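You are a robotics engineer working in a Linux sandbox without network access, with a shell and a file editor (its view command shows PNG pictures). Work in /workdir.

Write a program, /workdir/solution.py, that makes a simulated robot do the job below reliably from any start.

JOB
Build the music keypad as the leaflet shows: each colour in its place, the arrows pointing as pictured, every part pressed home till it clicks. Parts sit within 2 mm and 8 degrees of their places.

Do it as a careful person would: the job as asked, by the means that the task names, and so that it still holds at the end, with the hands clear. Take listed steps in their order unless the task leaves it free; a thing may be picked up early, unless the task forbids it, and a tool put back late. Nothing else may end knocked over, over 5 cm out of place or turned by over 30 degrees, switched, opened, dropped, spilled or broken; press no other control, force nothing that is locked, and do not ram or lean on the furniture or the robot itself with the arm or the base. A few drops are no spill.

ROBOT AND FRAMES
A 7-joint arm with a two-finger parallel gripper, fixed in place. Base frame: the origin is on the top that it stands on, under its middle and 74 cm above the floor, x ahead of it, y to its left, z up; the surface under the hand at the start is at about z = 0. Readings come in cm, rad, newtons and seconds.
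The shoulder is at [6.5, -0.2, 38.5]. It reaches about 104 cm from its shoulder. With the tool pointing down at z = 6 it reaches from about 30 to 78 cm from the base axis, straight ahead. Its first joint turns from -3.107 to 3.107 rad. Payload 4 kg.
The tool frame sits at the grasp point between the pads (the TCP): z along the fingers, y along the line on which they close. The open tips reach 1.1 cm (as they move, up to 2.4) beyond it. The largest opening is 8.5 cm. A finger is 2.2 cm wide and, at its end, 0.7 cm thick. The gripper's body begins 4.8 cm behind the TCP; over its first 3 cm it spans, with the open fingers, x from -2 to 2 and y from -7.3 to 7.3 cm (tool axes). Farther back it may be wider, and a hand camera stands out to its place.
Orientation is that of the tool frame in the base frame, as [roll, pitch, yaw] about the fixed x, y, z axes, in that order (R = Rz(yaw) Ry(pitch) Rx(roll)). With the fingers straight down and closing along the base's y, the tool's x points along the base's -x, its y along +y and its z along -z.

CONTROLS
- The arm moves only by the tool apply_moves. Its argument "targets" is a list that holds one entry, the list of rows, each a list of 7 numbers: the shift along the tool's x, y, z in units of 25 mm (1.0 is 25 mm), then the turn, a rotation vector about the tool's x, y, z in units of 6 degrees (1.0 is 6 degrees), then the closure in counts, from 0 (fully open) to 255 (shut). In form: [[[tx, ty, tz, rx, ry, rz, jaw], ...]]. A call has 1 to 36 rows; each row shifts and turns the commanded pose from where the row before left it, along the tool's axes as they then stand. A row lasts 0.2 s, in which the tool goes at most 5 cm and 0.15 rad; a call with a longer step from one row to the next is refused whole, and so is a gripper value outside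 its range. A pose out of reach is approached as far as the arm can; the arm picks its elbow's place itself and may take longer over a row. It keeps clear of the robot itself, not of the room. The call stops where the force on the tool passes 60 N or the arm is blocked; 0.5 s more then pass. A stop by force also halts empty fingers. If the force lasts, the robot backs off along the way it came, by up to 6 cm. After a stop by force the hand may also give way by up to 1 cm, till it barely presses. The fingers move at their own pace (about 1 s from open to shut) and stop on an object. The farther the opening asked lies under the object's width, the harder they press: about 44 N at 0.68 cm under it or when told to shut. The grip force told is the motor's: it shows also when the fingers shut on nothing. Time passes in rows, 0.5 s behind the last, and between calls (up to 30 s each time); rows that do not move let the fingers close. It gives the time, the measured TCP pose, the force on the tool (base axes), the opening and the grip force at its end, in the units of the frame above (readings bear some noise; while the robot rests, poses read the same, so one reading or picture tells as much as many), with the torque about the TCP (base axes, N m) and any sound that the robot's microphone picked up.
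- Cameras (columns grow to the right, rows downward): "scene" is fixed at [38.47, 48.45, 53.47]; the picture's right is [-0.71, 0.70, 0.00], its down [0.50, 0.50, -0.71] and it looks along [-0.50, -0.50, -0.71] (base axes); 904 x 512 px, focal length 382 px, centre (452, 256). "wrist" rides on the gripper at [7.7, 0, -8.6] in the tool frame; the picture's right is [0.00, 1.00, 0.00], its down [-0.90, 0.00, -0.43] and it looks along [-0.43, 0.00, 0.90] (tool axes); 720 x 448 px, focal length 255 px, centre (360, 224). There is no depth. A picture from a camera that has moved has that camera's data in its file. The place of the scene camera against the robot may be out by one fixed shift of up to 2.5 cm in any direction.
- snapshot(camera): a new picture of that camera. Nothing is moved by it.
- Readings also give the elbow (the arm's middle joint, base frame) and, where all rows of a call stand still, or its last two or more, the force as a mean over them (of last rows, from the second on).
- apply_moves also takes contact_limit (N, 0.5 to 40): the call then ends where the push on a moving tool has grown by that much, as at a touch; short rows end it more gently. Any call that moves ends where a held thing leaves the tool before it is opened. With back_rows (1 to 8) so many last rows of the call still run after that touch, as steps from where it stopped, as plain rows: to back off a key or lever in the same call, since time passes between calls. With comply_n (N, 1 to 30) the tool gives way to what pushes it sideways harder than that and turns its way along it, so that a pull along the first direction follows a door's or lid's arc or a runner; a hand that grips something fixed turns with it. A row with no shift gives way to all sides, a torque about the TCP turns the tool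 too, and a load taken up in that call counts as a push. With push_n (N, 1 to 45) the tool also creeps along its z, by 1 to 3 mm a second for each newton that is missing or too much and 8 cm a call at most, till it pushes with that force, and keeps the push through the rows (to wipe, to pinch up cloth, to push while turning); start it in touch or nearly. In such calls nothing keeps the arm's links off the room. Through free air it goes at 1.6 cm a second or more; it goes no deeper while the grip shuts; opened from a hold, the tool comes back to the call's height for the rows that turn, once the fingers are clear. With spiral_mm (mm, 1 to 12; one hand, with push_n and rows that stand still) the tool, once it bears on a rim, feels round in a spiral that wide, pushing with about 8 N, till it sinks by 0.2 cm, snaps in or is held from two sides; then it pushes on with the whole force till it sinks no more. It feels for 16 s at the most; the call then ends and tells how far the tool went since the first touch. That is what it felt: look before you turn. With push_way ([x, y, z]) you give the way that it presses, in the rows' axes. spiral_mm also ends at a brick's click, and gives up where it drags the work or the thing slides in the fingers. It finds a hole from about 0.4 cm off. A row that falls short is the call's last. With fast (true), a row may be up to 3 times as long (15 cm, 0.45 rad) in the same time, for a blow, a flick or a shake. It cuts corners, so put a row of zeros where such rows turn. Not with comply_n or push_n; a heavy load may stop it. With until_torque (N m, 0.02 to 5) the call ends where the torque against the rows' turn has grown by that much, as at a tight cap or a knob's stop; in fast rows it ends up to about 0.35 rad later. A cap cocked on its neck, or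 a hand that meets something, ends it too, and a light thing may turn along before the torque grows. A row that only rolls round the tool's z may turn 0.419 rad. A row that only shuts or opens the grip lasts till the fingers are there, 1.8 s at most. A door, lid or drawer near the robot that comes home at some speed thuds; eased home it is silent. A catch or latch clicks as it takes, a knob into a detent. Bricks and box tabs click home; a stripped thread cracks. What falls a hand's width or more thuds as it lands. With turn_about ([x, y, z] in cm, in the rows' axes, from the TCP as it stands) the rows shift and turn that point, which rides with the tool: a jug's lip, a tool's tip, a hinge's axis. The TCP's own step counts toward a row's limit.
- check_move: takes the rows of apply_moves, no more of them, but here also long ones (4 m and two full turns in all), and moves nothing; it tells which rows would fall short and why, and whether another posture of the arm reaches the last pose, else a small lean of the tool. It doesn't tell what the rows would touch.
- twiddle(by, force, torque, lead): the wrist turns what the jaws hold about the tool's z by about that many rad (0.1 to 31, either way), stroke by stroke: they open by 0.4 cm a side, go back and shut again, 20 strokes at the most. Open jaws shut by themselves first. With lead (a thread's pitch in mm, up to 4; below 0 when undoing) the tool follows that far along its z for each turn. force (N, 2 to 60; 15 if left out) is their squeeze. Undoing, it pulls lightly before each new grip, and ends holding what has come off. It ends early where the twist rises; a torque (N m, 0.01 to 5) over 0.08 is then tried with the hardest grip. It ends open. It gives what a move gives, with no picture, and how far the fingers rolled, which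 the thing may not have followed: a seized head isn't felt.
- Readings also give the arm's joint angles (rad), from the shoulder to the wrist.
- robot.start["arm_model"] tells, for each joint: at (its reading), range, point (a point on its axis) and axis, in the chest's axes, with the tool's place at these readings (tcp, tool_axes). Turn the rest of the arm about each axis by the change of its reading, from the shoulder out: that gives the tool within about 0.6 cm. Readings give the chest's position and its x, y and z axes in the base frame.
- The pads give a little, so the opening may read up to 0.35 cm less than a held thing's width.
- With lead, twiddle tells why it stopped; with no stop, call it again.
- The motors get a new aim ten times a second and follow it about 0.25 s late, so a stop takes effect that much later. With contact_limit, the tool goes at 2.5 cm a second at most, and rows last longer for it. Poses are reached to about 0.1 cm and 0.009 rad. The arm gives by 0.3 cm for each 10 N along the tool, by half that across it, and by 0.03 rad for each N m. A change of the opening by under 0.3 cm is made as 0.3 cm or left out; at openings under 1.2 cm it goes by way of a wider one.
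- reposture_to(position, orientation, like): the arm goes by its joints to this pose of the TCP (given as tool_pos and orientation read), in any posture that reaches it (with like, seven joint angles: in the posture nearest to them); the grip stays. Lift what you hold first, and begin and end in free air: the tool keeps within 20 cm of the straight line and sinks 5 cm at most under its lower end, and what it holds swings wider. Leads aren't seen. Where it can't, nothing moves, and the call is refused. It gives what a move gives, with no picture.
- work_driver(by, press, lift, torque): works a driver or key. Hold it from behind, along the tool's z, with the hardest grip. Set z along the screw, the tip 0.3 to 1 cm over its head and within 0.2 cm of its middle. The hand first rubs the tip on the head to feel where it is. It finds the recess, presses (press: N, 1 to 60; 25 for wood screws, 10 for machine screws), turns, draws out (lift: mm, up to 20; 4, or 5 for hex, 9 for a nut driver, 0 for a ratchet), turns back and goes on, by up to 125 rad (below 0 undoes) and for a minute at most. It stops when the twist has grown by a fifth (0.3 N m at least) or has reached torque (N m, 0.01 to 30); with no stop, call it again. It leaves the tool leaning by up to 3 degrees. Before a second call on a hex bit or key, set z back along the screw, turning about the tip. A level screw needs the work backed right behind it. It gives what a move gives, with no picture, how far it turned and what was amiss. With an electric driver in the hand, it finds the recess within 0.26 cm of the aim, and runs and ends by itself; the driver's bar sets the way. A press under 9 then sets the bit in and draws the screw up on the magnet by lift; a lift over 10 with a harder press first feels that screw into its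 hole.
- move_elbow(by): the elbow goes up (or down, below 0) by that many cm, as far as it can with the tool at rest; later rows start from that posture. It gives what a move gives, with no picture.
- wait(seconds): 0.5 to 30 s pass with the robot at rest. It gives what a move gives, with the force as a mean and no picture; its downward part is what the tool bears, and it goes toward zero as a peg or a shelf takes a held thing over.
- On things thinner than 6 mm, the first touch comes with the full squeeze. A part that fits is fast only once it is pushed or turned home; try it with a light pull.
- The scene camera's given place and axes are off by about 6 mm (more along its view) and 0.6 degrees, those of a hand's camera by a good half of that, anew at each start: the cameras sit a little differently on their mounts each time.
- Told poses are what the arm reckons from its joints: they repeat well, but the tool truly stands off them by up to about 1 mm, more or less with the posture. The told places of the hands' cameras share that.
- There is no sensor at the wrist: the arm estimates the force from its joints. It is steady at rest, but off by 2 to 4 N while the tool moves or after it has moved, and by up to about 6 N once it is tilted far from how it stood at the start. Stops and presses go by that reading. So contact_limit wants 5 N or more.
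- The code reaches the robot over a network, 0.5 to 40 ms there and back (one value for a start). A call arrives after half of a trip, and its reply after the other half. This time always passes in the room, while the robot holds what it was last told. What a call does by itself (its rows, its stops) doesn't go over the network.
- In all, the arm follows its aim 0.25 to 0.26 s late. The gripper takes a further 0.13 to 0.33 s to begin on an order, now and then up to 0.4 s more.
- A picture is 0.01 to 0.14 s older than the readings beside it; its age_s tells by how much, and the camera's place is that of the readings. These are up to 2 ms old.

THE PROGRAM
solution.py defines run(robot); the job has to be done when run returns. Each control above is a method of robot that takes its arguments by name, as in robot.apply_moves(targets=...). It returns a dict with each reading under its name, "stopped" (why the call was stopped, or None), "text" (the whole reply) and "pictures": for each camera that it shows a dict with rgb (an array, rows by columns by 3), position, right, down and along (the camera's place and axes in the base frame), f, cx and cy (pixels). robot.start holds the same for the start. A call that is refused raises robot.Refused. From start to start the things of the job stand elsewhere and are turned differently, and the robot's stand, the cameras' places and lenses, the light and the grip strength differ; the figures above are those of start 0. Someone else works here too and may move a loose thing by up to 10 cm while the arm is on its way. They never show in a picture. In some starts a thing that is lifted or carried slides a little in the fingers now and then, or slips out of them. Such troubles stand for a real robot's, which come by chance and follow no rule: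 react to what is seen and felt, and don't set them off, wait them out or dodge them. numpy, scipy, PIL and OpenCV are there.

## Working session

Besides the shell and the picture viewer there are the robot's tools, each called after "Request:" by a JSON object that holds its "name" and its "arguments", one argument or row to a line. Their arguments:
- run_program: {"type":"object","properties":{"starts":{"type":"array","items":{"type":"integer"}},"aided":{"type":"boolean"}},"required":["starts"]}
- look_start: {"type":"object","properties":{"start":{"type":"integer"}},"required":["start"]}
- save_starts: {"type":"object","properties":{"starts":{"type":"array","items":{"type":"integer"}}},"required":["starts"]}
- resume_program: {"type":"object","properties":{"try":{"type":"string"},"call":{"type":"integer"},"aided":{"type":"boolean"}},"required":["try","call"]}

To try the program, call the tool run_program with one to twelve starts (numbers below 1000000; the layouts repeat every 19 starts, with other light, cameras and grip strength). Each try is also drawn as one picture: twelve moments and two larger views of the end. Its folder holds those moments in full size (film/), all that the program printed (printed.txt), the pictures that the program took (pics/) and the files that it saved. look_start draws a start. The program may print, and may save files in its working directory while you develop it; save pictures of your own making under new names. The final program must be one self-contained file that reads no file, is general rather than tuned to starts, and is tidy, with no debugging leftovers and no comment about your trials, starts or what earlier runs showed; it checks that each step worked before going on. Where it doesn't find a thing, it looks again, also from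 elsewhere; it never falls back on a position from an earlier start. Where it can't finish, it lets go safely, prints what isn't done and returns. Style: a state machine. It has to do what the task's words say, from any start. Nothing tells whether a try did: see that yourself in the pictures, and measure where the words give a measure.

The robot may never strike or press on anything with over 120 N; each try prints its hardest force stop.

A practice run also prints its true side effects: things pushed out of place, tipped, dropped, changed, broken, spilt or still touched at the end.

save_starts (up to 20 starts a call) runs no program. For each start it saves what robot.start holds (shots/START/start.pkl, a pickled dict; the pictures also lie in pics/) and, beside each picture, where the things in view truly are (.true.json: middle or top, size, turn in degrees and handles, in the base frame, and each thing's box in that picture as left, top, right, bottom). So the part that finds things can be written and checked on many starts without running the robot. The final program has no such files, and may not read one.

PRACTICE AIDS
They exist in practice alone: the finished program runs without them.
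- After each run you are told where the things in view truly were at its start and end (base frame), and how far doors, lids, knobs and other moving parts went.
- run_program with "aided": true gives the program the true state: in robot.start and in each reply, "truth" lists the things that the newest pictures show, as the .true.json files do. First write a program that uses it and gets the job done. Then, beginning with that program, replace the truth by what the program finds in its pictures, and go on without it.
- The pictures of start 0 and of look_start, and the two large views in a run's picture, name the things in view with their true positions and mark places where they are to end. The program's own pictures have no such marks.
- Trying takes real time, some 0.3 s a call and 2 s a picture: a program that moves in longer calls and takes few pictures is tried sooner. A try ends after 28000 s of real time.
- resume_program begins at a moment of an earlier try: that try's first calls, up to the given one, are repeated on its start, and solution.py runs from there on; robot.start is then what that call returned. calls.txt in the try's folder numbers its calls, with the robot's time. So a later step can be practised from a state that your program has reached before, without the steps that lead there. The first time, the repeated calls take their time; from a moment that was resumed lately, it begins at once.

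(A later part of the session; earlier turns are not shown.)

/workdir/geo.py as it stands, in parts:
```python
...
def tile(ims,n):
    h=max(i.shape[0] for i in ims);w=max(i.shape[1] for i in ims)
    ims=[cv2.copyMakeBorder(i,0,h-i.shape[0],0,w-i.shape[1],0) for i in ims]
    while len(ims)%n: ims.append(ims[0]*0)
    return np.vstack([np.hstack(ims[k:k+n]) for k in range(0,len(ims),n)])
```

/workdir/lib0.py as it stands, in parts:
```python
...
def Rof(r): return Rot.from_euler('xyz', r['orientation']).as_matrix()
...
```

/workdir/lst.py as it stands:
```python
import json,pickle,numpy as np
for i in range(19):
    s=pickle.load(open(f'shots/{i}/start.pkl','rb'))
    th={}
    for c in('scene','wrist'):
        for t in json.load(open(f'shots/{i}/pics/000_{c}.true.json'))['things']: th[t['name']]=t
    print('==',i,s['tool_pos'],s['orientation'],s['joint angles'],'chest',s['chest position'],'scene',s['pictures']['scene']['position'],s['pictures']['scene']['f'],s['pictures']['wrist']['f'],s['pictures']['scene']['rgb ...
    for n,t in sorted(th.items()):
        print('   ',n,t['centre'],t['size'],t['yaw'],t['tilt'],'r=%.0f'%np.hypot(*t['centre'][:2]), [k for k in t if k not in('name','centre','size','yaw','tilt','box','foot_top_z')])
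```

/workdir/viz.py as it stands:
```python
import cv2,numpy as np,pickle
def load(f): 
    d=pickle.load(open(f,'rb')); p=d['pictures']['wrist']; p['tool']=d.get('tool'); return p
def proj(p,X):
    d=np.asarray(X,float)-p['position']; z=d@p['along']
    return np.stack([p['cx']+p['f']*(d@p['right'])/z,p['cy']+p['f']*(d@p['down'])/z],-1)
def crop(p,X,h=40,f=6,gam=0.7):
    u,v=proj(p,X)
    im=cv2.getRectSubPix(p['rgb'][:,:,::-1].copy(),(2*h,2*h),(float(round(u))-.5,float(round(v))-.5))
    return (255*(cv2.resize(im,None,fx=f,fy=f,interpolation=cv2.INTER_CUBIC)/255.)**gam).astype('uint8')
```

View /workdir/start0/pics/000_scene.png

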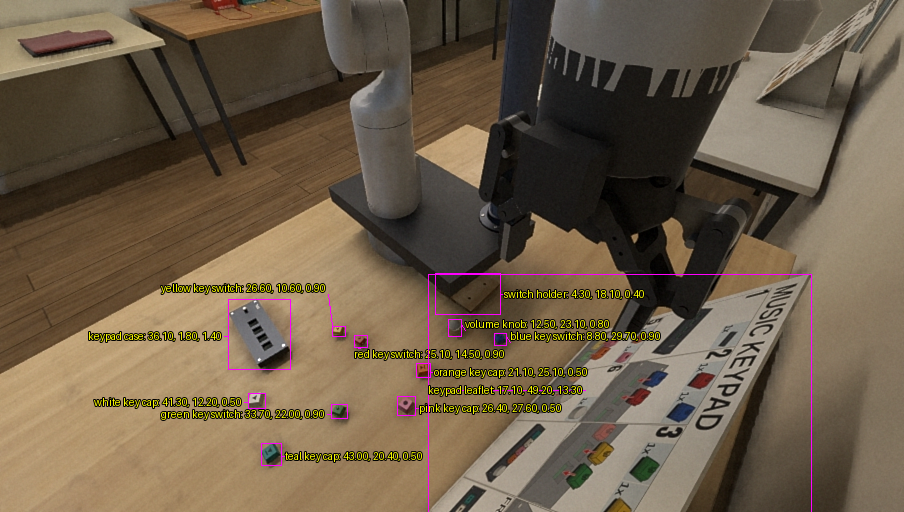

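View /workdir/start0/pics/000_wrist.png

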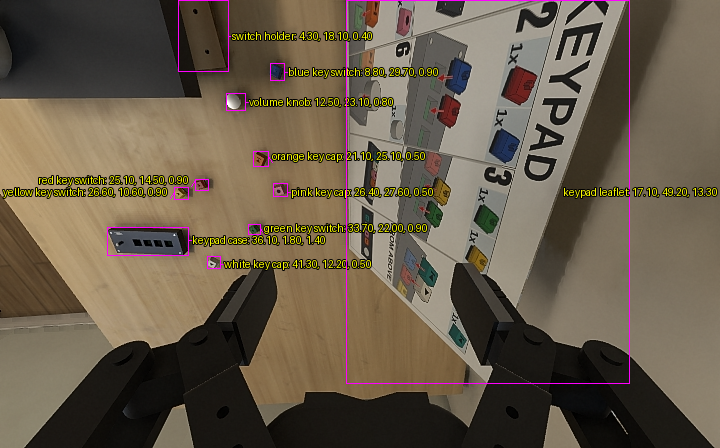

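```bash
cd /workdir && python3 lst.py | tail -n +148; ls v runs/*; cat g2.py g3.py col.py
```

```text
    yellow key switch [23.4, 12.1, 0.9] [1.6, 1.6, 1.8] -83.0 0 r=26 []
== 12 [50.48, -26.76, 29.47] [-3.142, 0.0, 3.141] [-0.253, 0.614, 0.492, 1.426, -0.3, 1.176, -2.356] chest [-0.01, 0.02, 38.47] scene [ 23.64 -48.15  53.8 ] 417.0 255.2 (512, 904, 3) (448, 720, 3)
    blue key switch [29.5, 12.7, 0.9] [1.6, 1.6, 1.8] 179.0 0 r=32 []
    green key switch [25.7, 12.5, 0.9] [1.6, 1.6, 1.8] 133.0 0 r=29 []
    keypad case [33.8, 24.9, 1.4] [12.4, 4.8, 2.8] 57.0 0 r=42 []
    orange key cap [46.4, 6.3, 0.5] [1.8, 1.8, 1.0] -2.0 0 r=47 []
    pink key cap [51.5, 23.0, 0.5] [1.8, 1.8, 1.0] 108.0 0 r=56 []
    red key switch [19.7, -3.6, 0.9] [1.6, 1.6, 1.8] 67.0 0 r=20 []
    teal key cap [52.4, 7.3, 0.5] [1.8, 1.8, 1.0] 128.0 0 r=53 []
    volume knob [33.8, 9.8, 0.8] [2.2, 2.2, 1.6] -150.0 0 r=35 []
    white key cap [44.6, -3.2, 0.5] [1.8, 1.8, 1.0] 71.0 0 r=45 []
    yellow key switch [27.5, 6.6, 0.9] [1.6, 1.6, 1.8] -82.0 0 r=28 []
== 13 [57.99, -7.44, 24.09] [3.141, 0.0, 3.142] [0.304, 0.761, 0.794, 1.489, -0.572, 1.134, -2.545] chest [-0.01, 0.01, 38.48] scene [ 41.72 -62.57  54.86] 371.0 255.2 (512, 904, 3) (448, 720, 3)
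    blue key switch [46.4, 27.8, 0.9] [1.6, 1.6, 1.8] 98.0 0 r=54 []
    green key switch [66.6, 34.8, 0.9] [1.6, 1.6, 1.8] -15.0 0 r=75 []
    keypad case [39.6, 34.5, 1.4] [12.4, 4.8, 2.8] -116.0 0 r=53 []
    orange key cap [60.4, 50.9, 0.5] [1.8, 1.8, 1.0] -118.0 0 r=79 []
    pink key cap [54.0, 35.9, 0.5] [1.8, 1.8, 1.0] -88.0 0 r=65 []
    red key switch [44.5, 20.2, 0.9] [1.6, 1.6, 1.8] 3.0 0 r=49 []
    switch holder [34.4, 18.0, 0.4] [8.4, 8.4, 0.8] 49.0 0 r=39 []
    teal key cap [47.1, 13.4, 0.5] [1.8, 1.8, 1.0] 59.0 0 r=49 []
    volume knob [50.7, 49.8, 0.8] [2.2, 2.2, 1.6] 36.0 0 r=71 []
    white key cap [49.8, 30.3, 0.5] [1.8, 1.8, 1.0] 38.0 0 r=58 []
    yellow key switch [53.0, 23.8, 0.9] [1.6, 1.6, 1.8] -97.0 0 r=58 []
== 14 [-15.05, -43.44, 24.92] [3.142, 0.0, -3.142] [-1.997, 0.565, 0.042, 1.62, -0.028, 0.958, -1.093] chest [0.01, 0.01, 38.48] scene [ 37.9  -64.49  69.44] 379.6 255.2 (512, 904, 3) (448, 720, 3)
    blue key switch [28.7, -22.6, 0.9] [1.6, 1.6, 1.8] 91.0 0 r=37 []
    green key switch [-2.0, -40.7, 0.9] [1.6, 1.6, 1.8] -5.0 0 r=41 []
    keypad case [18.3, -33.5, 1.4] [12.4, 4.8, 2.8] -67.0 0 r=38 []
    orange key cap [8.2, -38.0, 0.5] [1.8, 1.8, 1.0] 78.0 0 r=39 []
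    pink key cap [19.4, -52.8, 0.5] [1.8, 1.8, 1.0] -7.0 0 r=56 []
    red key switch [27.4, -31.8, 0.9] [1.6, 1.6, 1.8] -96.0 0 r=42 []
    teal key cap [16.7, -48.7, 0.5] [1.8, 1.8, 1.0] 23.0 0 r=51 []
    volume knob [10.2, -59.7, 0.8] [2.2, 2.2, 1.6] 137.0 0 r=61 []
    white key cap [6.8, -26.0, 0.5] [1.8, 1.8, 1.0] 71.0 0 r=27 []
    yellow key switch [25.4, -40.9, 0.9] [1.6, 1.6, 1.8] -23.0 0 r=48 []
== 15 [21.3, -44.52, 28.55] [-3.142, 0.0, 3.14] [-1.192, 0.494, 0.077, 1.611, -0.042, 1.038, -1.862] chest [-0.01, -0.0, 38.49] scene [22.73 47.26 54.44] 405.5 255.2 (512, 904, 3) (448, 720, 3)
    blue key switch [36.6, -12.9, 0.9] [1.6, 1.6, 1.8] -9.0 0 r=39 []
    green key switch [19.8, -16.9, 0.9] [1.6, 1.6, 1.8] 162.0 0 r=26 []
    keypad case [28.4, -48.0, 1.4] [12.4, 4.8, 2.8] -117.0 0 r=56 []
    keypad leaflet [54.9, -23.9, 13.3] [42.0, 19.3, 26.5] -93.0 0 r=60 []
    orange key cap [17.2, -45.5, 0.5] [1.8, 1.8, 1.0] 176.0 0 r=49 []
    pink key cap [18.6, -21.0, 0.5] [1.8, 1.8, 1.0] 7.0 0 r=28 []
    red key switch [18.6, -25.9, 0.9] [1.6, 1.6, 1.8] -46.0 0 r=32 []
    teal key cap [29.4, -21.8, 0.5] [1.8, 1.8, 1.0] 131.0 0 r=37 []
    volume knob [38.4, -24.5, 0.8] [2.2, 2.2, 1.6] 36.0 0 r=46 []
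    white key cap [31.1, -1.7, 0.5] [1.8, 1.8, 1.0] -103.0 0 r=31 []
    yellow key switch [28.6, -28.2, 0.9] [1.6, 1.6, 1.8] 171.0 0 r=40 []
== 16 [27.98, 46.57, 28.46] [3.14, 0.0, -3.14] [1.052, 0.595, -0.122, 1.443, 0.077, 1.108, 1.955] chest [-0.0, -0.01, 38.48] scene [ 5.68 48.93 68.84] 399.4 255.2 (512, 904, 3) (448, 720, 3)
    blue key switch [2.0, 23.4, 0.9] [1.6, 1.6, 1.8] 19.0 0 r=23 []
    green key switch [22.2, 34.0, 0.9] [1.6, 1.6, 1.8] -51.0 0 r=41 []
    keypad case [34.9, 14.5, 1.4] [12.4, 4.8, 2.8] 51.0 0 r=38 []
    keypad leaflet [21.4, 52.6, 13.3] [42.0, 19.3, 26.5] 9.0 0 r=57 []
    orange key cap [52.6, 19.4, 0.5] [1.8, 1.8, 1.0] 39.0 0 r=56 []
    pink key cap [59.0, 26.5, 0.5] [1.8, 1.8, 1.0] 122.0 0 r=65 []
    red key switch [43.2, 28.4, 0.9] [1.6, 1.6, 1.8] 31.0 0 r=52 []
    switch holder [15.3, 22.7, 0.4] [8.4, 8.4, 0.8] 3.0 0 r=27 []
    teal key cap [48.0, 13.4, 0.5] [1.8, 1.8, 1.0] 74.0 0 r=50 []
    volume knob [30.6, 24.2, 0.8] [2.2, 2.2, 1.6] 128.0 0 r=39 []
    white key cap [50.4, 25.4, 0.5] [1.8, 1.8, 1.0] 139.0 0 r=56 []
    yellow key switch [45.5, 23.6, 0.9] [1.6, 1.6, 1.8] -1.0 0 r=51 []
== 17 [50.84, 19.21, 33.91] [3.14, 0.002, -3.142] [0.0, 0.567, -0.668, 1.435, 0.358, 1.262, 2.44] chest [0.0, 0.02, 38.49] scene [ 7.54 51.03 54.23] 274.5 255.2 (512, 904, 3) (448, 720, 3)
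    blue key switch [30.5, 47.0, 0.9] [1.6, 1.6, 1.8] 9.0 0 r=56 []
    green key switch [59.1, 20.6, 0.9] [1.6, 1.6, 1.8] 37.0 0 r=63 []
    keypad case [56.5, 45.5, 1.4] [12.4, 4.8, 2.8] 120.0 0 r=73 []
    orange key cap [44.7, 42.1, 0.5] [1.8, 1.8, 1.0] -37.0 0 r=61 []
    pink key cap [72.7, 24.4, 0.5] [1.8, 1.8, 1.0] -166.0 0 r=77 []
    red key switch [49.1, 36.4, 0.9] [1.6, 1.6, 1.8] 145.0 0 r=61 []
    switch holder [31.7, 32.0, 0.4] [8.4, 8.4, 0.8] 2.0 0 r=45 []
    teal key cap [41.0, 32.5, 0.5] [1.8, 1.8, 1.0] -173.0 0 r=52 []
    volume knob [58.4, 30.7, 0.8] [2.2, 2.2, 1.6] 124.0 0 r=66 []
    white key cap [60.4, 14.1, 0.5] [1.8, 1.8, 1.0] 166.0 0 r=62 []
    yellow key switch [48.5, 30.7, 0.9] [1.6, 1.6, 1.8] -93.0 0 r=57 []
== 18 [41.32, 30.5, 28.16] [-3.142, 0.0, -3.14] [0.599, 0.501, -0.164, 1.623, 0.093, 1.023, 2.351] chest [0.01, 0.0, 38.48] scene [ 21.02 -48.32  69.26] 411.8 255.2 (512, 904, 3) (448, 720, 3)
    blue key switch [17.8, 26.2, 0.9] [1.6, 1.6, 1.8] 164.0 0 r=32 []
    green key switch [30.2, 5.2, 0.9] [1.6, 1.6, 1.8] -17.0 0 r=31 []
    keypad case [32.8, 31.6, 1.4] [12.4, 4.8, 2.8] 12.0 0 r=46 []
    keypad leaflet [26.9, 52.6, 13.3] [42.0, 19.3, 26.5] -4.0 0 r=59 []
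    orange key cap [23.2, 31.8, 0.5] [1.8, 1.8, 1.0] -52.0 0 r=39 []
    pink key cap [56.8, 30.1, 0.5] [1.8, 1.8, 1.0] -134.0 0 r=64 []
    red key switch [32.9, 23.4, 0.9] [1.6, 1.6, 1.8] -94.0 0 r=40 []
    switch holder [8.7, 22.3, 0.4] [8.4, 8.4, 0.8] 6.0 0 r=24 []
    teal key cap [18.1, 22.7, 0.5] [1.8, 1.8, 1.0] 90.0 0 r=29 []
    volume knob [31.1, 16.5, 0.8] [2.2, 2.2, 1.6] -14.0 0 r=35 []
    white key cap [31.3, 10.3, 0.5] [1.8, 1.8, 1.0] -161.0 0 r=33 []
    yellow key switch [16.2, 13.1, 0.9] [1.6, 1.6, 1.8] 22.0 0 r=21 []
runs/002_start1:
pics

runs/003_start7:
calls.txt
film
film.png
leaf0.pkl
leaf0.png
pics
printed.txt
solution.py

runs/004_start7:
blue.pkl
blue.png
calls.txt
case0.pkl
case0.png
case1.pkl
case1.png
film
film.png
knob.pkl
knob.png
leaf0.pkl
leaf0.png
leaf1.pkl
leaf1.png
leaf2.pkl
leaf2.png
leaf3.pkl
leaf3.png
leaf4.pkl
leaf4.png
orange.pkl
orange.png
pics
printed.txt
solution.py
white.pkl
white.png

runs/005_start7:
calls.txt
case0.pkl
case0.png
case1.pkl
case1.png
case2.pkl
case2.png
case3.pkl
case3.png
case4.pkl
case4.png
case5.pkl
case5.png
case6.pkl
case6.png
case7.pkl
case7.png
film
film.png
jaw0.pkl
jaw0.png
jaw120.pkl
jaw120.png
jaw160.pkl
jaw160.png
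jaw180.pkl
jaw180.png
jaw200.pkl
jaw200.png
jaw220.pkl
jaw220.png
jaw240.pkl
jaw240.png
jaw255.pkl
jaw255.png
jaw60.pkl
jaw60.png
knob0_-25.pkl
knob0_-25.png
knob0_0.pkl
knob0_0.png
knob0_25.pkl
knob0_25.png
knob0_45.pkl
knob0_45.png
orange0_-25.pkl
orange0_-25.png
orange0_0.pkl
orange0_0.png
orange0_25.pkl
orange0_25.png
orange0_45.pkl
orange0_45.png
orange1_-25.pkl
orange1_-25.png
orange1_0.pkl
orange1_0.png
orange1_25.pkl
orange1_25.png
orange1_45.pkl
orange1_45.png
pics
printed.txt
red0_-25.pkl
red0_-25.png
red0_0.pkl
red0_0.png
red0_25.pkl
red0_25.png
red0_45.pkl
red0_45.png
red1_-25.pkl
red1_-25.png
red1_0.pkl
red1_0.png
red1_25.pkl
red1_25.png
red1_45.pkl
red1_45.png
solution.py

runs/006_start7:
calls.txt
film
film.png
jaw0.pkl
jaw0.png
jaw120.pkl
jaw120.png
jaw160.pkl
jaw160.png
jaw180.pkl
jaw180.png
jaw200.pkl
jaw200.png
jaw220.pkl
jaw220.png
jaw240.pkl
jaw240.png
jaw255.pkl
jaw255.png
jaw60.pkl
jaw60.png
knob0_-25.pkl
knob0_-25.png
knob0_0.pkl
knob0_0.png
knob0_25.pkl
knob0_25.png
knob0_45.pkl
knob0_45.png
orange0_-25.pkl
orange0_-25.png
orange0_0.pkl
orange0_0.png
orange0_25.pkl
orange0_25.png
orange0_45.pkl
orange0_45.png
orange1_-25.pkl
orange1_-25.png
orange1_0.pkl
orange1_0.png
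orange1_25.pkl
orange1_25.png
orange1_45.pkl
orange1_45.png
pics
printed.txt
red0_-25.pkl
red0_-25.png
red0_0.pkl
red0_0.png
red0_25.pkl
red0_25.png
red0_45.pkl
red0_45.png
red1_-25.pkl
red1_-25.png
red1_0.pkl
red1_0.png
red1_25.pkl
red1_25.png
red1_45.pkl
red1_45.png
solution.py

runs/007_start7:
above.pkl
above.png
above2.pkl
above2.png
after.pkl
after.png
base0.pkl
base0.png
base2.pkl
base2.png
base3.pkl
base3.png
calls.txt
film
film.png
held.pkl
held.png
in.pkl
in.png
pics
pre.pkl
pre.png
printed.txt
solution.py

runs/008_start7:
blue_held.pkl
blue_held.png
calls.txt
film
film.png
knob_above.pkl
knob_above.png
knob_above2.pkl
knob_above2.png
knob_after.pkl
knob_after.png
knob_held.pkl
knob_held.png
knob_in.pkl
knob_in.png
pics
printed.txt
red_held.pkl
red_held.png
red_in.pkl
red_in.png
solution.py
teal_above.pkl
teal_above.png
teal_above2.pkl
teal_above2.png
teal_after.pkl
teal_after.png
teal_held.pkl
teal_held.png
teal_in.pkl
teal_in.png

v:
a.png
b.png
m_scene_0.png
m_scene_1.png
m_scene_2.png
m_scene_3.png
m_wrist_0.png
m_wrist_1.png
m_wrist_2.png
m_wrist_3.png
from geo import *
np.set_printoptions(suppress=True,linewidth=160)
vs=[V(load(f'runs/005_start7/case{k}.pkl')) for k in range(8)]+[V(load(f'runs/004_start7/case0.pkl'))]
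names=['a','b','h','sx','sy','sr','sh','x0','pitch','hw','kx','kr','kh']
g0=np.array([6.2,2.4,1.8,5.7,1.9,0.2,0.03,-4.1,1.905,0.7,4.4,0.3,2.8])
def model(g):
    a,b,h,sx,sy,sr,sh,x0,pitch,hw,kx,kr,kh=g
    L=rect(0,0,a,b,h,14,0.05)
    for i in(-1,1):
        for j in(-1,1): L+=circ(i*sx,j*sy,sr,h+sh,10)
    for k in range(4): L+=rect(x0+k*pitch,0,hw,hw,h,4,0.2)
    L+=circ(kx,0,kr,kh,14)
    return cat(L)
x=np.r_[np.load('cal7.npy')[:12],g0]; x[6:8]=0; x[:6]=[-0.064,-0.16,-0.04,-0.0026,0.0069,-0.0038]
sig=np.r_[[.4]*3,[.007]*3,1e-5,1e-5,10,10,1e-4,1,1,1,1e-4,[1]*10]; x0=x.copy();x0[:8]=0
for reach in(3,2,2,1.5,1.5,1.5):
    P,T=model(x[12:]);Pw=place(P,x[8:12]);Tw=place(T,np.r_[0,0,0,x[11]])
    M=[meas(v,Pw,Tw,x[:8],reach) for v in vs]
    def res(x):
        Pw=place(model(x[12:])[0],x[8:12])
        return np.concatenate([((v.proj(Pw,x[:8])-q)*n).sum(1)*w for v,(q,n,w) in zip(vs,M)]+[(x-x0)/sig*0.3])
    r=least_squares(res,x,loss='cauchy',f_scale=max(0.2,reach/5),x_scale=np.minimum(sig,.1));x=r.x
    print(reach,np.median(abs(r.fun[r.fun!=0])).round(3),x[:12].round(4))
print({k:float(v) for k,v in zip(names,x[12:].round(3))})
np.save('cal7b.npy',x)
m=x[:8]
P,T=model(x[12:])
for v in vs:
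    y=x[8:12].copy()
    q,n,w=meas(v,place(P,y),place(T,np.r_[0,0,0,y[3]]),m,1.5)
    r=least_squares(lambda y:((v.proj(place(P,y),m)-q)*n).sum(1)*w,y,loss='cauchy',f_scale=0.2)
    print((r.x-y).round(3),np.median(abs(r.fun[r.fun!=0])).round(3))
Pw=place(model(x[12:])[0],x[8:12])
cv2.imwrite('v/a.png',tile([overlay(v,Pw,x[:8],4) for v in (vs[1],vs[8])],2))
# parts
def fitpart(files,model,g0,pose,names,sgs):
    vs=[V(load(f)) for f in files]
    x=np.r_[pose,g0,np.zeros(3*len(vs))];x0=x.copy();ng=len(g0)
    sig=np.r_[1,1,1e-3,1,sgs,[0.03]*(3*len(vs))]
    def pts(x,i):
        P,T,N1,N2=model(x[4:4+ng]);y=x[:4]+np.r_[x[4+ng+3*i:7+ng+3*i],0];r=np.r_[0,0,0,y[3]]
        return place(P,y),place(T,r),place(N1,r),place(N2,r)
    for reach in(3,2,2,1.5,1.5,1,1,1):
        M=[]
        for i,v in enumerate(vs):
            P,T,N1,N2=pts(x,i);d=v.cen(m)-P
            a=(d*N1).sum(1)>0;b=(d*N2).sum(1)>0
            q,n,w=meas(v,P,T,m,reach);M.append((q,n,w*np.where(a^b,1,0.3*(a&b))))
        f=lambda x:np.concatenate([((v.proj(pts(x,i)[0],m)-M[i][0])*M[i][1]).sum(1)*M[i][2] for i,v in enumerate(vs)]+[(x-x0)/sig*0.3])
        r=least_squares(f,x,loss='cauchy',f_scale=0.3);x=r.x
    print(x[:4].round(3),{k:float(v) for k,v in zip(names,x[4:].round(3))},np.median(abs(r.fun[r.fun!=0])).round(3),x[4+ng:].round(2))
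    return [overlay(v,pts(x,i)[0][M[i][2]>0],m,7,6) for i,v in enumerate(vs)]
def frustum(a0,z0,a1,z1,n=6):
    L=[];s=(a0-a1)/(z1-z0)
    for k in range(4):
        R=Rot.from_rotvec([0,0,k*np.pi/2]).as_matrix()
        for A,B,n1,n2 in(([a0,-a0,z0],[a0,a0,z0],[1,0,s],[0,0,-1]),([a1,-a1,z1],[a1,a1,z1],[1,0,s],[0,0,1]),([a0,a0,z0],[a1,a1,z1],[1,0,s],[0,1,s])):
            P,T=seg(A,B,n,0.15);L.append([P@R.T,T@R.T,np.tile(R@n1,(n,1)),np.tile(R@n2,(n,1))])
    return [np.vstack([l[i] for l in L]) for i in range(4)]
ims=fitpart([f'runs/006_start7/orange{j}_{t}.pkl' for j in(0,1) for t in(-25,0,25,45)],lambda g:frustum(g[0],g[1],g[2],g[3]),[.9,0,.72,1.05],[48.85,-16.1,0,np.radians(-75)],['a0','z0','a1','z1'],[1]*4)
def sw(g):
    return [np.vstack(k) for k in zip(frustum(g[0],g[1],g[0],g[2]),frustum(g[3],g[2],g[4],g[5]))]
ims+=fitpart([f'runs/006_start7/red{j}_{t}.pkl' for j in(0,1) for t in(-25,0,25,45)],sw,[.78,.8,.9,.7,.57,1.45],[68.45,-1.9,0,np.radians(67)],['af','zf0','zf1','ah0','ah1','zh'],[1]*6)
cv2.imwrite('v/b.png',tile(ims,4))
from geo import *
import json
def pic(i,c):
    s=pickle.load(open(f'shots/{i}/start.pkl','rb'));return s,s['pictures'][c]
def pj(p,X):
    d=np.asarray(X,float)-p['position']; z=d@p['along']
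    return np.stack([p['cx']+p['f']*(d@p['right'])/z,p['cy']+p['f']*(d@p['down'])/z],-1),z
def lines(im,p,segs,col,f=1):
    for A,B in segs:
        X=np.linspace(A,B,20);u,z=pj(p,X)
        for k in range(19):
            if z[k]>1 and z[k+1]>1: cv2.line(im,tuple((u[k]*f).astype(int)),tuple((u[k+1]*f).astype(int)),col,1)
def box(lo,hi,R=np.eye(3),t=np.zeros(3)):
    c=np.array([[x,y,z] for x in(lo[0],hi[0]) for y in(lo[1],hi[1]) for z in(lo[2],hi[2])],float)@R.T+t
    return [(c[i],c[j]) for i in range(8) for j in range(i) if bin(i^j).count('1')==1]
def cyl(x,y,r,z0,z1,R=np.eye(3),t=np.zeros(3)):
    a=np.linspace(0,2*np.pi,17);L=[]
    for z in(z0,z1):
        P=np.c_[x+r*np.cos(a),y+r*np.sin(a),z+0*a]@R.T+t;L+=list(zip(P[:-1],P[1:]))
    return L
def tri(obs):
    A=np.zeros((3,3));b=np.zeros(3)
    for p,(u,v) in obs:
        d=p['along']+p['right']*(u-p['cx'])/p['f']+p['down']*(v-p['cy'])/p['f'];d/=np.linalg.norm(d)
        M=np.eye(3)-np.outer(d,d);A+=M;b+=M@p['position']
    return np.linalg.solve(A,b).round(1)
if __name__=='__main__':
    S=lambda i:pic(i,'scene')[1]
    print('front-left top',tri([(S(0),(452,272)),(S(3),(1540-904,877-512)),(S(9),(1577-904,966-512)),(S(16),(503,1278-1024)),(S(5),(1243-904,1232-1024))]))
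    print('front-right top',tri([(S(0),(330,190)),(S(5),(1038-904,1172-1024)),(S(1),(1175-904,403)),(S(9),(1783-904,858-512))]))
    print('back-left top',tri([(S(5),(1297-904,1135-1024)),(S(16),(622,1345-1024))]))
    ims=[]
    for i,c in[(0,'scene'),(5,'scene'),(16,'scene'),(10,'scene'),(4,'scene'),(8,'scene')]:
        s,p=pic(i,c);im=(255*(p['rgb'][:,:,::-1]/255.)**0.6).astype('uint8').copy()
        lines(im,p,box([-9,-9,6],[12,15,10])+cyl(0,0,9,0,6)+cyl(-4,11,2,10,60),(0,255,0));ims.append(im)
    cv2.imwrite('v/a.png',tile(ims,2))
import json,pickle,numpy as np,cv2
names=['blue key switch','red key switch','yellow key switch','green key switch','teal key cap','white key cap','pink key cap','orange key cap','volume knob']
D={n:[] for n in names};T={n:[] for n in names};W=[]
for i in range(57):
    s=pickle.load(open(f'shots/{i}/start.pkl','rb'))
    if i in(0,19,38,5,24,43): print(i,s['tool_pos'],s['pictures']['scene']['position'],[ (t['centre'],t['yaw']) for t in json.load(open(f'shots/{i}/pics/000_wrist.true.json'))['things']][:3])
    im=s['pictures']['wrist']['rgb']
    for t in json.load(open(f'shots/{i}/pics/000_wrist.true.json'))['things']:
        if t['name'] in D and 'box' in t:
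            l,tp,r,b=t['box']
            if min(r-l,b-tp)<10 or l<10 or tp<10 or r>710 or b>255: continue
            cx,cy=(l+r)//2,(tp+b)//2
            T[t['name']].append(cv2.resize(cv2.getRectSubPix(im[:,:,::-1].copy(),(30,30),(cx,cy)),(60,60),interpolation=cv2.INTER_CUBIC))
            w=(r-l)//4;h=(b-tp)//4
            px=im[cy-h:cy+h+1,cx-w:cx+w+1].reshape(-1,3).astype(float)
            px=px[px.max(1)>=np.median(px.max(1))]
            bg=np.median(im[max(0,cy-30):cy+30,max(0,cx-30):cx+30].reshape(-1,3),0)
            D[t['name']].append(np.r_[np.median(px,0),bg]);W.append(bg)
W=np.array(W);L=np.log(W);print('wood',np.median(W,0),'r-g',np.percentile(L[:,0]-L[:,1],[0,5,50,95,100]).round(2),'b-g',np.percentile(L[:,2]-L[:,1],[0,5,50,95,100]).round(2))
for n in names:
    d=np.array(D[n]);c=d[:,:3]/d[:,3:]*np.median(W,0)
    hsv=cv2.cvtColor((c/255)[None].astype('float32'),cv2.COLOR_RGB2HSV)[0];h=hsv[:,0]
    if np.std(h)>60: h=(h+180)%360-180
    print(n,len(d),np.median(c,0).round(),'H',np.percentile(h,[0,10,50,90,100]).round(),'S',np.percentile(hsv[:,1],[0,10,50,90,100]).round(2),'V',np.percentile(hsv[:,2],[0,10,50,90,100]).round(2))
cv2.imwrite('v/a.png',np.vstack([np.hstack((T[n]+[T[n][0]*0]*32)[:32]) for n in names]))
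```

```bash
cd /workdir && cat > m1.py <<'E'
import cv2,numpy as np
from geo import tile
def cr(f,u,v,h=40,k=5):
    im=cv2.imread(f)[v-h:v+h,u-h:u+h]
    return (255*(cv2.resize(im,None,fx=k,fy=k,interpolation=cv2.INTER_CUBIC)/255.)**0.6).astype('uint8')
L=[cr('runs/007_start7/held.png',360,270),cr('runs/008_start7/blue_held.png',360,270),cr('runs/008_start7/teal_held.png',360,270),cr('runs/008_start7/knob_held.png',360,270)]
L+=[cr('runs/007_start7/above.png',360,255),cr('runs/007_start7/pre.png',360,245),cr('runs/008_start7/teal_above.png',360,255),cr('runs/008_start7/knob_above.png',360,255)]
from viz import *
for f,X in(('red0_0',[68.4,-1.9,1]),('red0_45',[68.4,-1.9,1]),('orange0_0',[48.8,-16.1,.5]),('knob0_0',[55.1,-4.1,.8])):
    L.append(crop(load(f'runs/006_start7/{f}.pkl'),X,40,5,0.6))
cv2.imwrite('v/a.png',tile(L,4))
E
python3 m1.py
```

```text
(no output)
```

View /workdir/v/a.png

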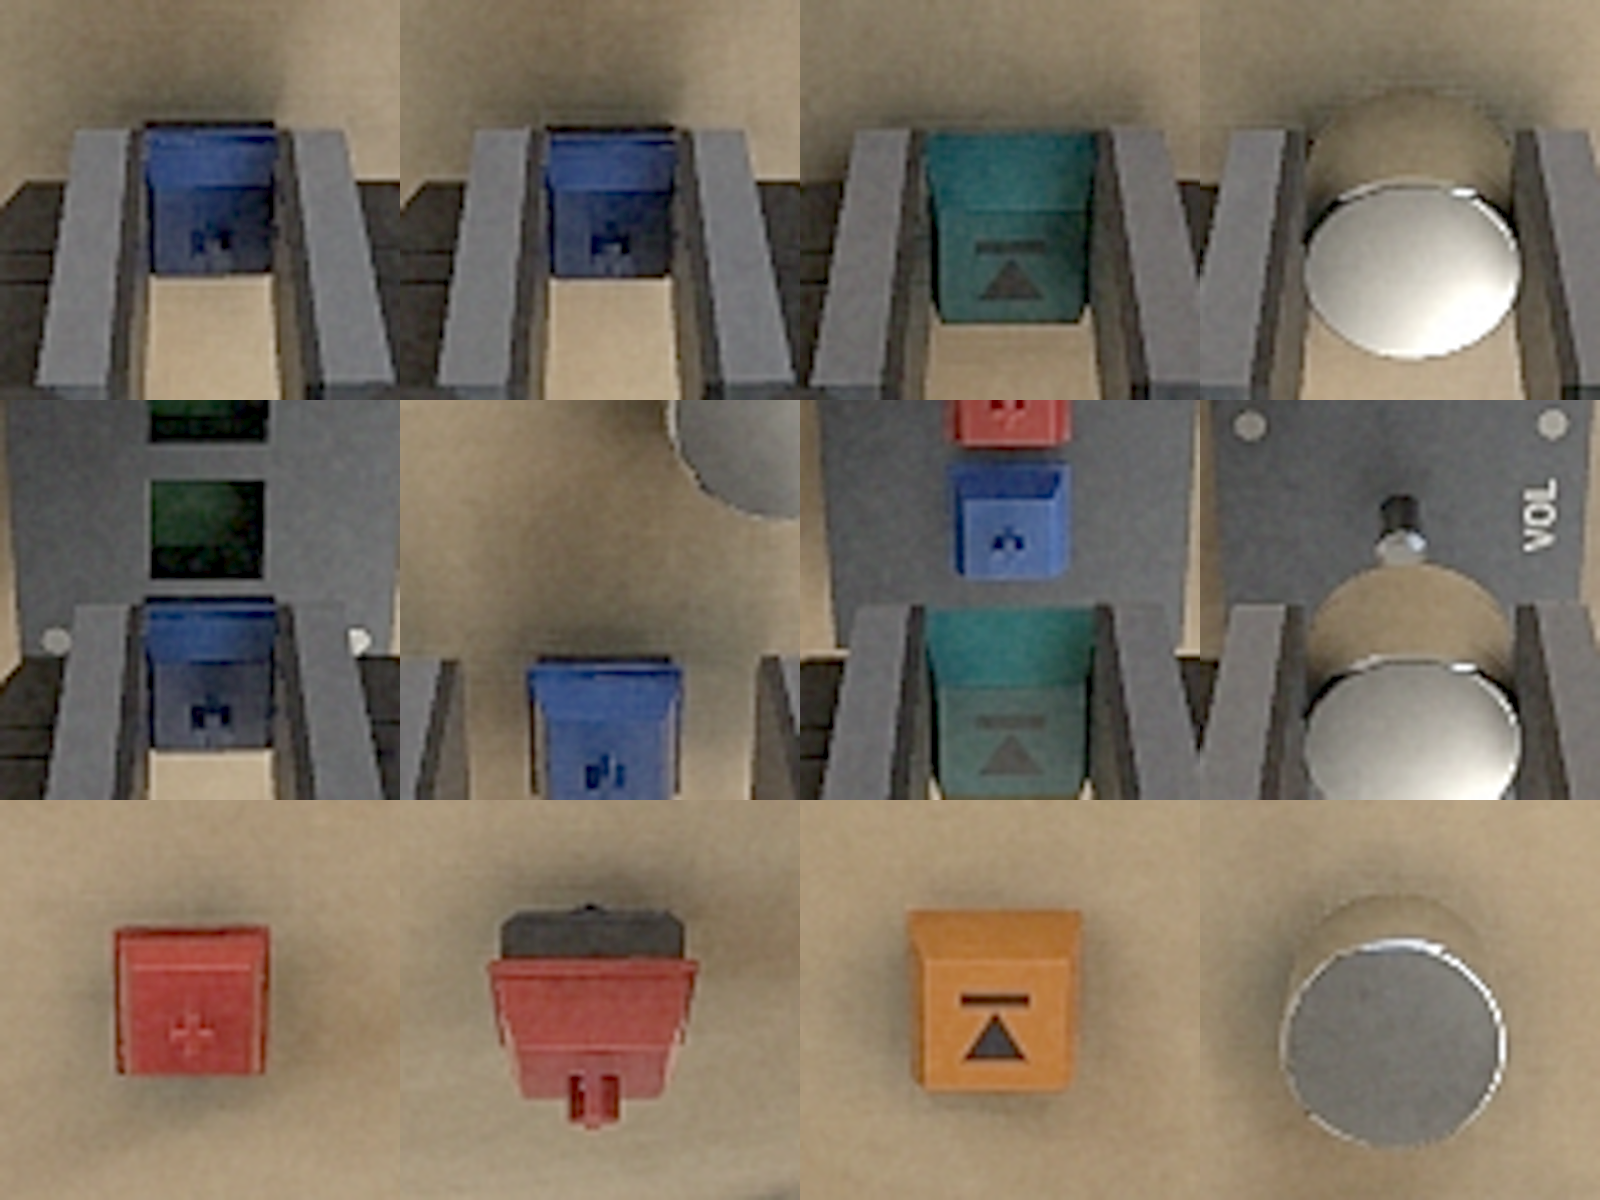

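```bash
cd /workdir && cat > lay.py <<'E'
import json,pickle,numpy as np
def layouts():
    L=[{} for _ in range(19)]
    for i in range(57):
        for c in('scene','wrist'):
            for t in json.load(open(f'shots/{i}/pics/000_{c}.true.json'))['things']: L[i%19][t['name']]=t
    return L
if __name__=='__main__':
    L=layouts()
    for k in range(19):
        l=L[k].get('keypad leaflet')
        names=[n for n in L[k] if n not in('keypad leaflet','switch holder')]
        P=np.array([L[k][n]['centre'][:2] for n in names])
        if not l: print(k,'no leaflet',len(L[k]));continue
        a=np.radians(l['yaw']);R=np.array([[np.cos(a),-np.sin(a)],[np.sin(a),np.cos(a)]]);loc=lambda p:(np.array(p)-l['centre'][:2])@R
        out=[]
        for i in(k,k+19,k+38):
            s=pickle.load(open(f'shots/{i}/start.pkl','rb'));p=np.array(s['tool_pos'][:2]);d=p-[6,0];r=np.linalg.norm(d)
            out.append((loc(p).round().tolist(),loc([6,0]+d/r*26).round().tolist(),round(r)))
        print(k,len(L[k]),l['centre'][:2],l['yaw'],'base',loc([6,0]).round(),'parts x',loc(P)[:,0].min().round(),loc(P)[:,0].max().round(),'y',loc(P)[:,1].min().round(),loc(P)[:,1].max().round(),out)
E
python3 lay.py; python3 - <<'E'
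import pickle,numpy as np
s=pickle.load(open('/workdir/shots/0/start.pkl','rb'))
print(s.keys()); print(s['arm_model']); print({k:v for k,v in s['pictures']['wrist'].items() if k!='rgb'}); print(s['text'])
E
```

```text
0 12 [17.1, 49.2] -1.0 base [-10. -49.] parts x -8.0 26.0 y -47.0 -20.0 [([3.0, -7.0], [-2.0, -25.0], 44), ([38.0, -44.0], [16.0, -47.0], 48), ([34.0, -29.0], [13.0, -39.0], 49)]
1 12 [37.3, 38.7] 37.0 base [-48. -12.] parts x -6.0 20.0 y -44.0 -13.0 [([3.0, -29.0], [-24.0, -20.0], 54), ([-17.0, -49.0], [-31.0, -32.0], 48), ([1.0, -16.0], [-22.0, -14.0], 49)]
2 12 [29.4, 44.0] 6.0 base [-28. -41.] parts x -18.0 27.0 y -50.0 -15.0 [([13.0, -26.0], [-4.0, -32.0], 44), ([20.0, -43.0], [-2.0, -42.0], 48), ([15.0, -36.0], [-2.0, -38.0], 43)]
3 12 [33.0, 47.7] -6.0 base [-22. -50.] parts x -27.0 29.0 y -51.0 -19.0 [([10.0, -12.0], [-5.0, -30.0], 50), ([-9.0, -12.0], [-14.0, -26.0], 41), ([-1.0, -4.0], [-11.0, -27.0], 51)]
4 no leaflet 11
5 12 [8.2, 47.2] 4.0 base [ -5. -47.] parts x 5.0 34.0 y -48.0 -12.0 [([2.0, -3.0], [-1.0, -21.0], 45), ([36.0, -24.0], [17.0, -34.0], 47), ([42.0, -57.0], [20.0, -52.0], 48)]
6 12 [50.6, -26.9] -89.0 base [-28. -44.] parts x -5.0 22.0 y -47.0 -17.0 [([24.0, -45.0], [-2.0, -44.0], 52), ([13.0, -29.0], [-3.0, -35.0], 43), ([11.0, -26.0], [-4.0, -33.0], 43)]
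7 12 [50.2, 29.4] 0.0 base [-44. -29.] parts x -12.0 25.0 y -46.0 -17.0 [([3.0, -27.0], [-18.0, -28.0], 48), ([-1.0, -6.0], [-21.0, -17.0], 49), ([2.0, -14.0], [-20.0, -21.0], 49)]
8 no leaflet 10
9 12 [55.7, 60.5] 9.0 base [-59. -52.] parts x -18.0 6.0 y -44.0 -15.0 [([-22.0, -34.0], [-35.0, -41.0], 41), ([-13.0, -70.0], [-34.0, -61.0], 48), ([-26.0, -24.0], [-39.0, -35.0], 43)]
10 12 [42.2, 50.0] -8.0 base [-29. -55.] parts x -15.0 26.0 y -48.0 -17.0 [([-26.0, -14.0], [-27.0, -29.0], 41), ([21.0, -66.0], [-4.0, -60.0], 51), ([19.0, -60.0], [-3.0, -57.0], 48)]
11 12 [30.9, 54.1] 6.0 base [-30. -51.] parts x -12.0 20.0 y -41.0 -20.0 [([4.0, -17.0], [-12.0, -33.0], 49), ([-7.0, -13.0], [-17.0, -29.0], 45), ([6.0, -25.0], [-9.0, -36.0], 45)]
12 no leaflet 10
13 12 [22.2, 47.8] 60.0 base [-49. -10.] parts x -17.0 22.0 y -45.0 -22.0 [([-30.0, -59.0], [-40.0, -34.0], 53), ([-9.0, -15.0], [-24.0, -13.0], 41), ([-25.0, -49.0], [-36.0, -32.0], 46)]
14 12 [45.4, -30.0] -104.0 base [-20. -45.] parts x -3.0 37.0 y -43.0 -17.0 [([28.0, -55.0], [6.0, -51.0], 48), ([-1.0, 0.0], [-10.0, -21.0], 49), ([16.0, -21.0], [2.0, -31.0], 44)]
15 11 [54.9, -23.9] -93.0 base [-21. -50.] parts x -21.0 25.0 y -37.0 -16.0 [([22.0, -32.0], [3.0, -40.0], 47), ([28.0, -32.0], [3.0, -41.0], 52), ([25.0, -53.0], [5.0, -52.0], 46)]
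16 12 [21.4, 52.6] 9.0 base [-23. -50.] parts x -24.0 33.0 y -43.0 -18.0 [([6.0, -7.0], [-9.0, -28.0], 51), ([12.0, -19.0], [-4.0, -33.0], 47), ([13.0, -18.0], [-4.0, -32.0], 48)]
17 12 [49.2, 64.4] 4.0 base [-48. -61.] parts x -20.0 21.0 y -51.0 -16.0 [([-2.0, -45.0], [-23.0, -53.0], 49), ([-5.0, -36.0], [-25.0, -48.0], 49), ([0.0, -52.0], [-22.0, -56.0], 49)]
18 12 [26.9, 52.6] -4.0 base [-17. -54.] parts x -8.0 31.0 y -47.0 -20.0 [([16.0, -21.0], [1.0, -36.0], 47), ([-20.0, -7.0], [-19.0, -28.0], 46), ([21.0, -23.0], [3.0, -38.0], 49)]
dict_keys(['stopped', 'text', 't', 'tool_pos', 'orientation', 'contact_force', 'wrist_torque', 'grip_width', 'grip_force', 'joint angles', 'elbow', 'chest position', 'chest axes', 'pictures', 'arm_model'])
{'at': [1.18595, 0.37804, -0.0733, 1.61495, 0.02932, 1.1493, 1.87553], 'range': [[-3.05433, 3.05433], [-2.19911, 2.19911], [-3.05433, 3.05433], [0.03491, 2.53073], [-3.05433, 3.05433], [-2.04204, 2.04204], [-3.05433, 3.05433]], 'point': [[6.0, 0.0, -12.83], [6.5, -0.2, 0.0], [10.0, 6.76, 19.56], [12.31, 14.15, 39.13], [17.42, 32.49, 30.62], [20.3, 41.72, 26.29], [20.28, 41.73, 9.55]], 'axis': [[0.0, 0.0, 1.0], [-0.9268, 0.3755, 0.0], [-0.1386, -0.3421, -0.9294], [-0.9499, 0.3114, 0.027], [-0.2738, -0.8706, 0.4088], [-0.9539, 0.3001, 0.0002], [0.0001, -0.0003, 1.0]], 'slides': [False, False, False, False, False, False, False], 'tcp': [20.28, 41.74, -4.66], 'tool_axes': [[-1.0, 0.0001, 0.0001], [0.0001, 1.0, 0.0003], [-0.0001, 0.0003, -1.0]]}
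{'position': array([12.62, 41.58, 42.34]), 'right': array([5.e-04, 1.e+00, 8.e-04]), 'down': array([ 9.029e-01, -8.000e-04,  4.298e-01]), 'along': array([ 4.298e-01,  5.000e-04, -9.029e-01]), 'f': 255.2, 'cx': 360.0, 'cy': 224.0, 'age_s': 0.031}
t: 0.0
tool_pos: [20.27, 41.73, 33.8]
orientation: [-3.141, 0.0, 3.142]
contact_force: [0.0, 0.0, 0.0]
wrist_torque: [0.0, 0.0, 0.0]
grip_width: 8.53
grip_force: 0.1
joint angles: [1.185, 0.379, -0.073, 1.614, 0.03, 1.15, 1.876]
elbow: [12.3, 14.09, 77.61]
chest position: [-0.02, 0.0, 38.48]
chest axes: [[1.0, -0.0001, 0.0], [0.0001, 1.0, 0.0], [0.0, 0.0, 1.0]]
```

View /workdir/runs/004_start7/leaf0.png

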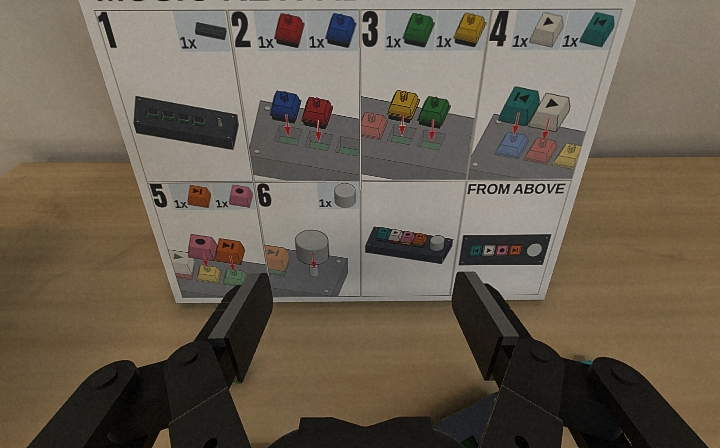

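```bash
cd /workdir && cat > m2.py <<'E'
import pickle,numpy as np,cv2
from lib0 import *
from geo import tile
np.set_printoptions(suppress=True,linewidth=160,precision=3)
ims=[];A=[]
for i in range(57):
    s=pickle.load(open(f'shots/{i}/start.pkl','rb'));p=s['pictures']['wrist'];R=Rof(s)
    c=R.T@(p['position']-s['tool_pos']);Rc=R.T@np.array([p['right'],p['down'],p['along']]).T
    A.append(np.r_[c,np.degrees(Rot.from_matrix(CAMR.T@Rc).as_rotvec()),p['f']])
    if i<16:
        print(i,A[-1])
        ims.append(np.hstack([cv2.resize(p['rgb'][250:300,u:u+50,::-1],None,fx=4,fy=4,interpolation=cv2.INTER_NEAREST) for u in(240,430)]))
print(np.mean(A,0),np.std(A,0))
cv2.imwrite('v/a.png',(255*(tile(ims,4)/255.)**.6).astype('uint8'))
E
python3 m2.py
```

```text
0 [  7.65   -0.152  -8.54    0.      0.049   0.081 255.2  ]
1 [  7.65   -0.112  -8.55   -0.036  -0.045  -0.039 255.2  ]
2 [  7.653  -0.134  -8.516  -0.021  -0.093   0.107 255.2  ]
3 [  7.65   -0.136  -8.54    0.041   0.077   0.001 255.2  ]
4 [  7.63   -0.163  -8.55   -0.1    -0.007   0.055 255.2  ]
5 [  7.65   -0.15   -8.51   -0.02   -0.014  -0.077 255.2  ]
6 [  7.64   -0.139  -8.51   -0.082  -0.023   0.086 255.2  ]
7 [  7.653  -0.141  -8.525  -0.006  -0.045  -0.013 255.2  ]
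8 [  7.66   -0.13   -8.49    0.02    0.029   0.008 255.2  ]
9 [  7.66   -0.16   -8.52   -0.01    0.002  -0.011 255.2  ]
10 [  7.65   -0.144  -8.51   -0.074   0.095  -0.074 255.2  ]
11 [  7.643  -0.156  -8.475  -0.011  -0.052   0.017 255.2  ]
12 [  7.66   -0.131  -8.53   -0.069   0.005  -0.023 255.2  ]
13 [  7.67   -0.132  -8.54    0.046  -0.106   0.084 255.2  ]
14 [  7.64   -0.157  -8.53   -0.033   0.063  -0.046 255.2  ]
15 [  7.66   -0.129  -8.53   -0.02   -0.022  -0.087 255.2  ]
[  7.648  -0.143  -8.513  -0.032   0.002   0.01  255.2  ] [0.025 0.015 0.02  0.057 0.069 0.064 0.   ]
```

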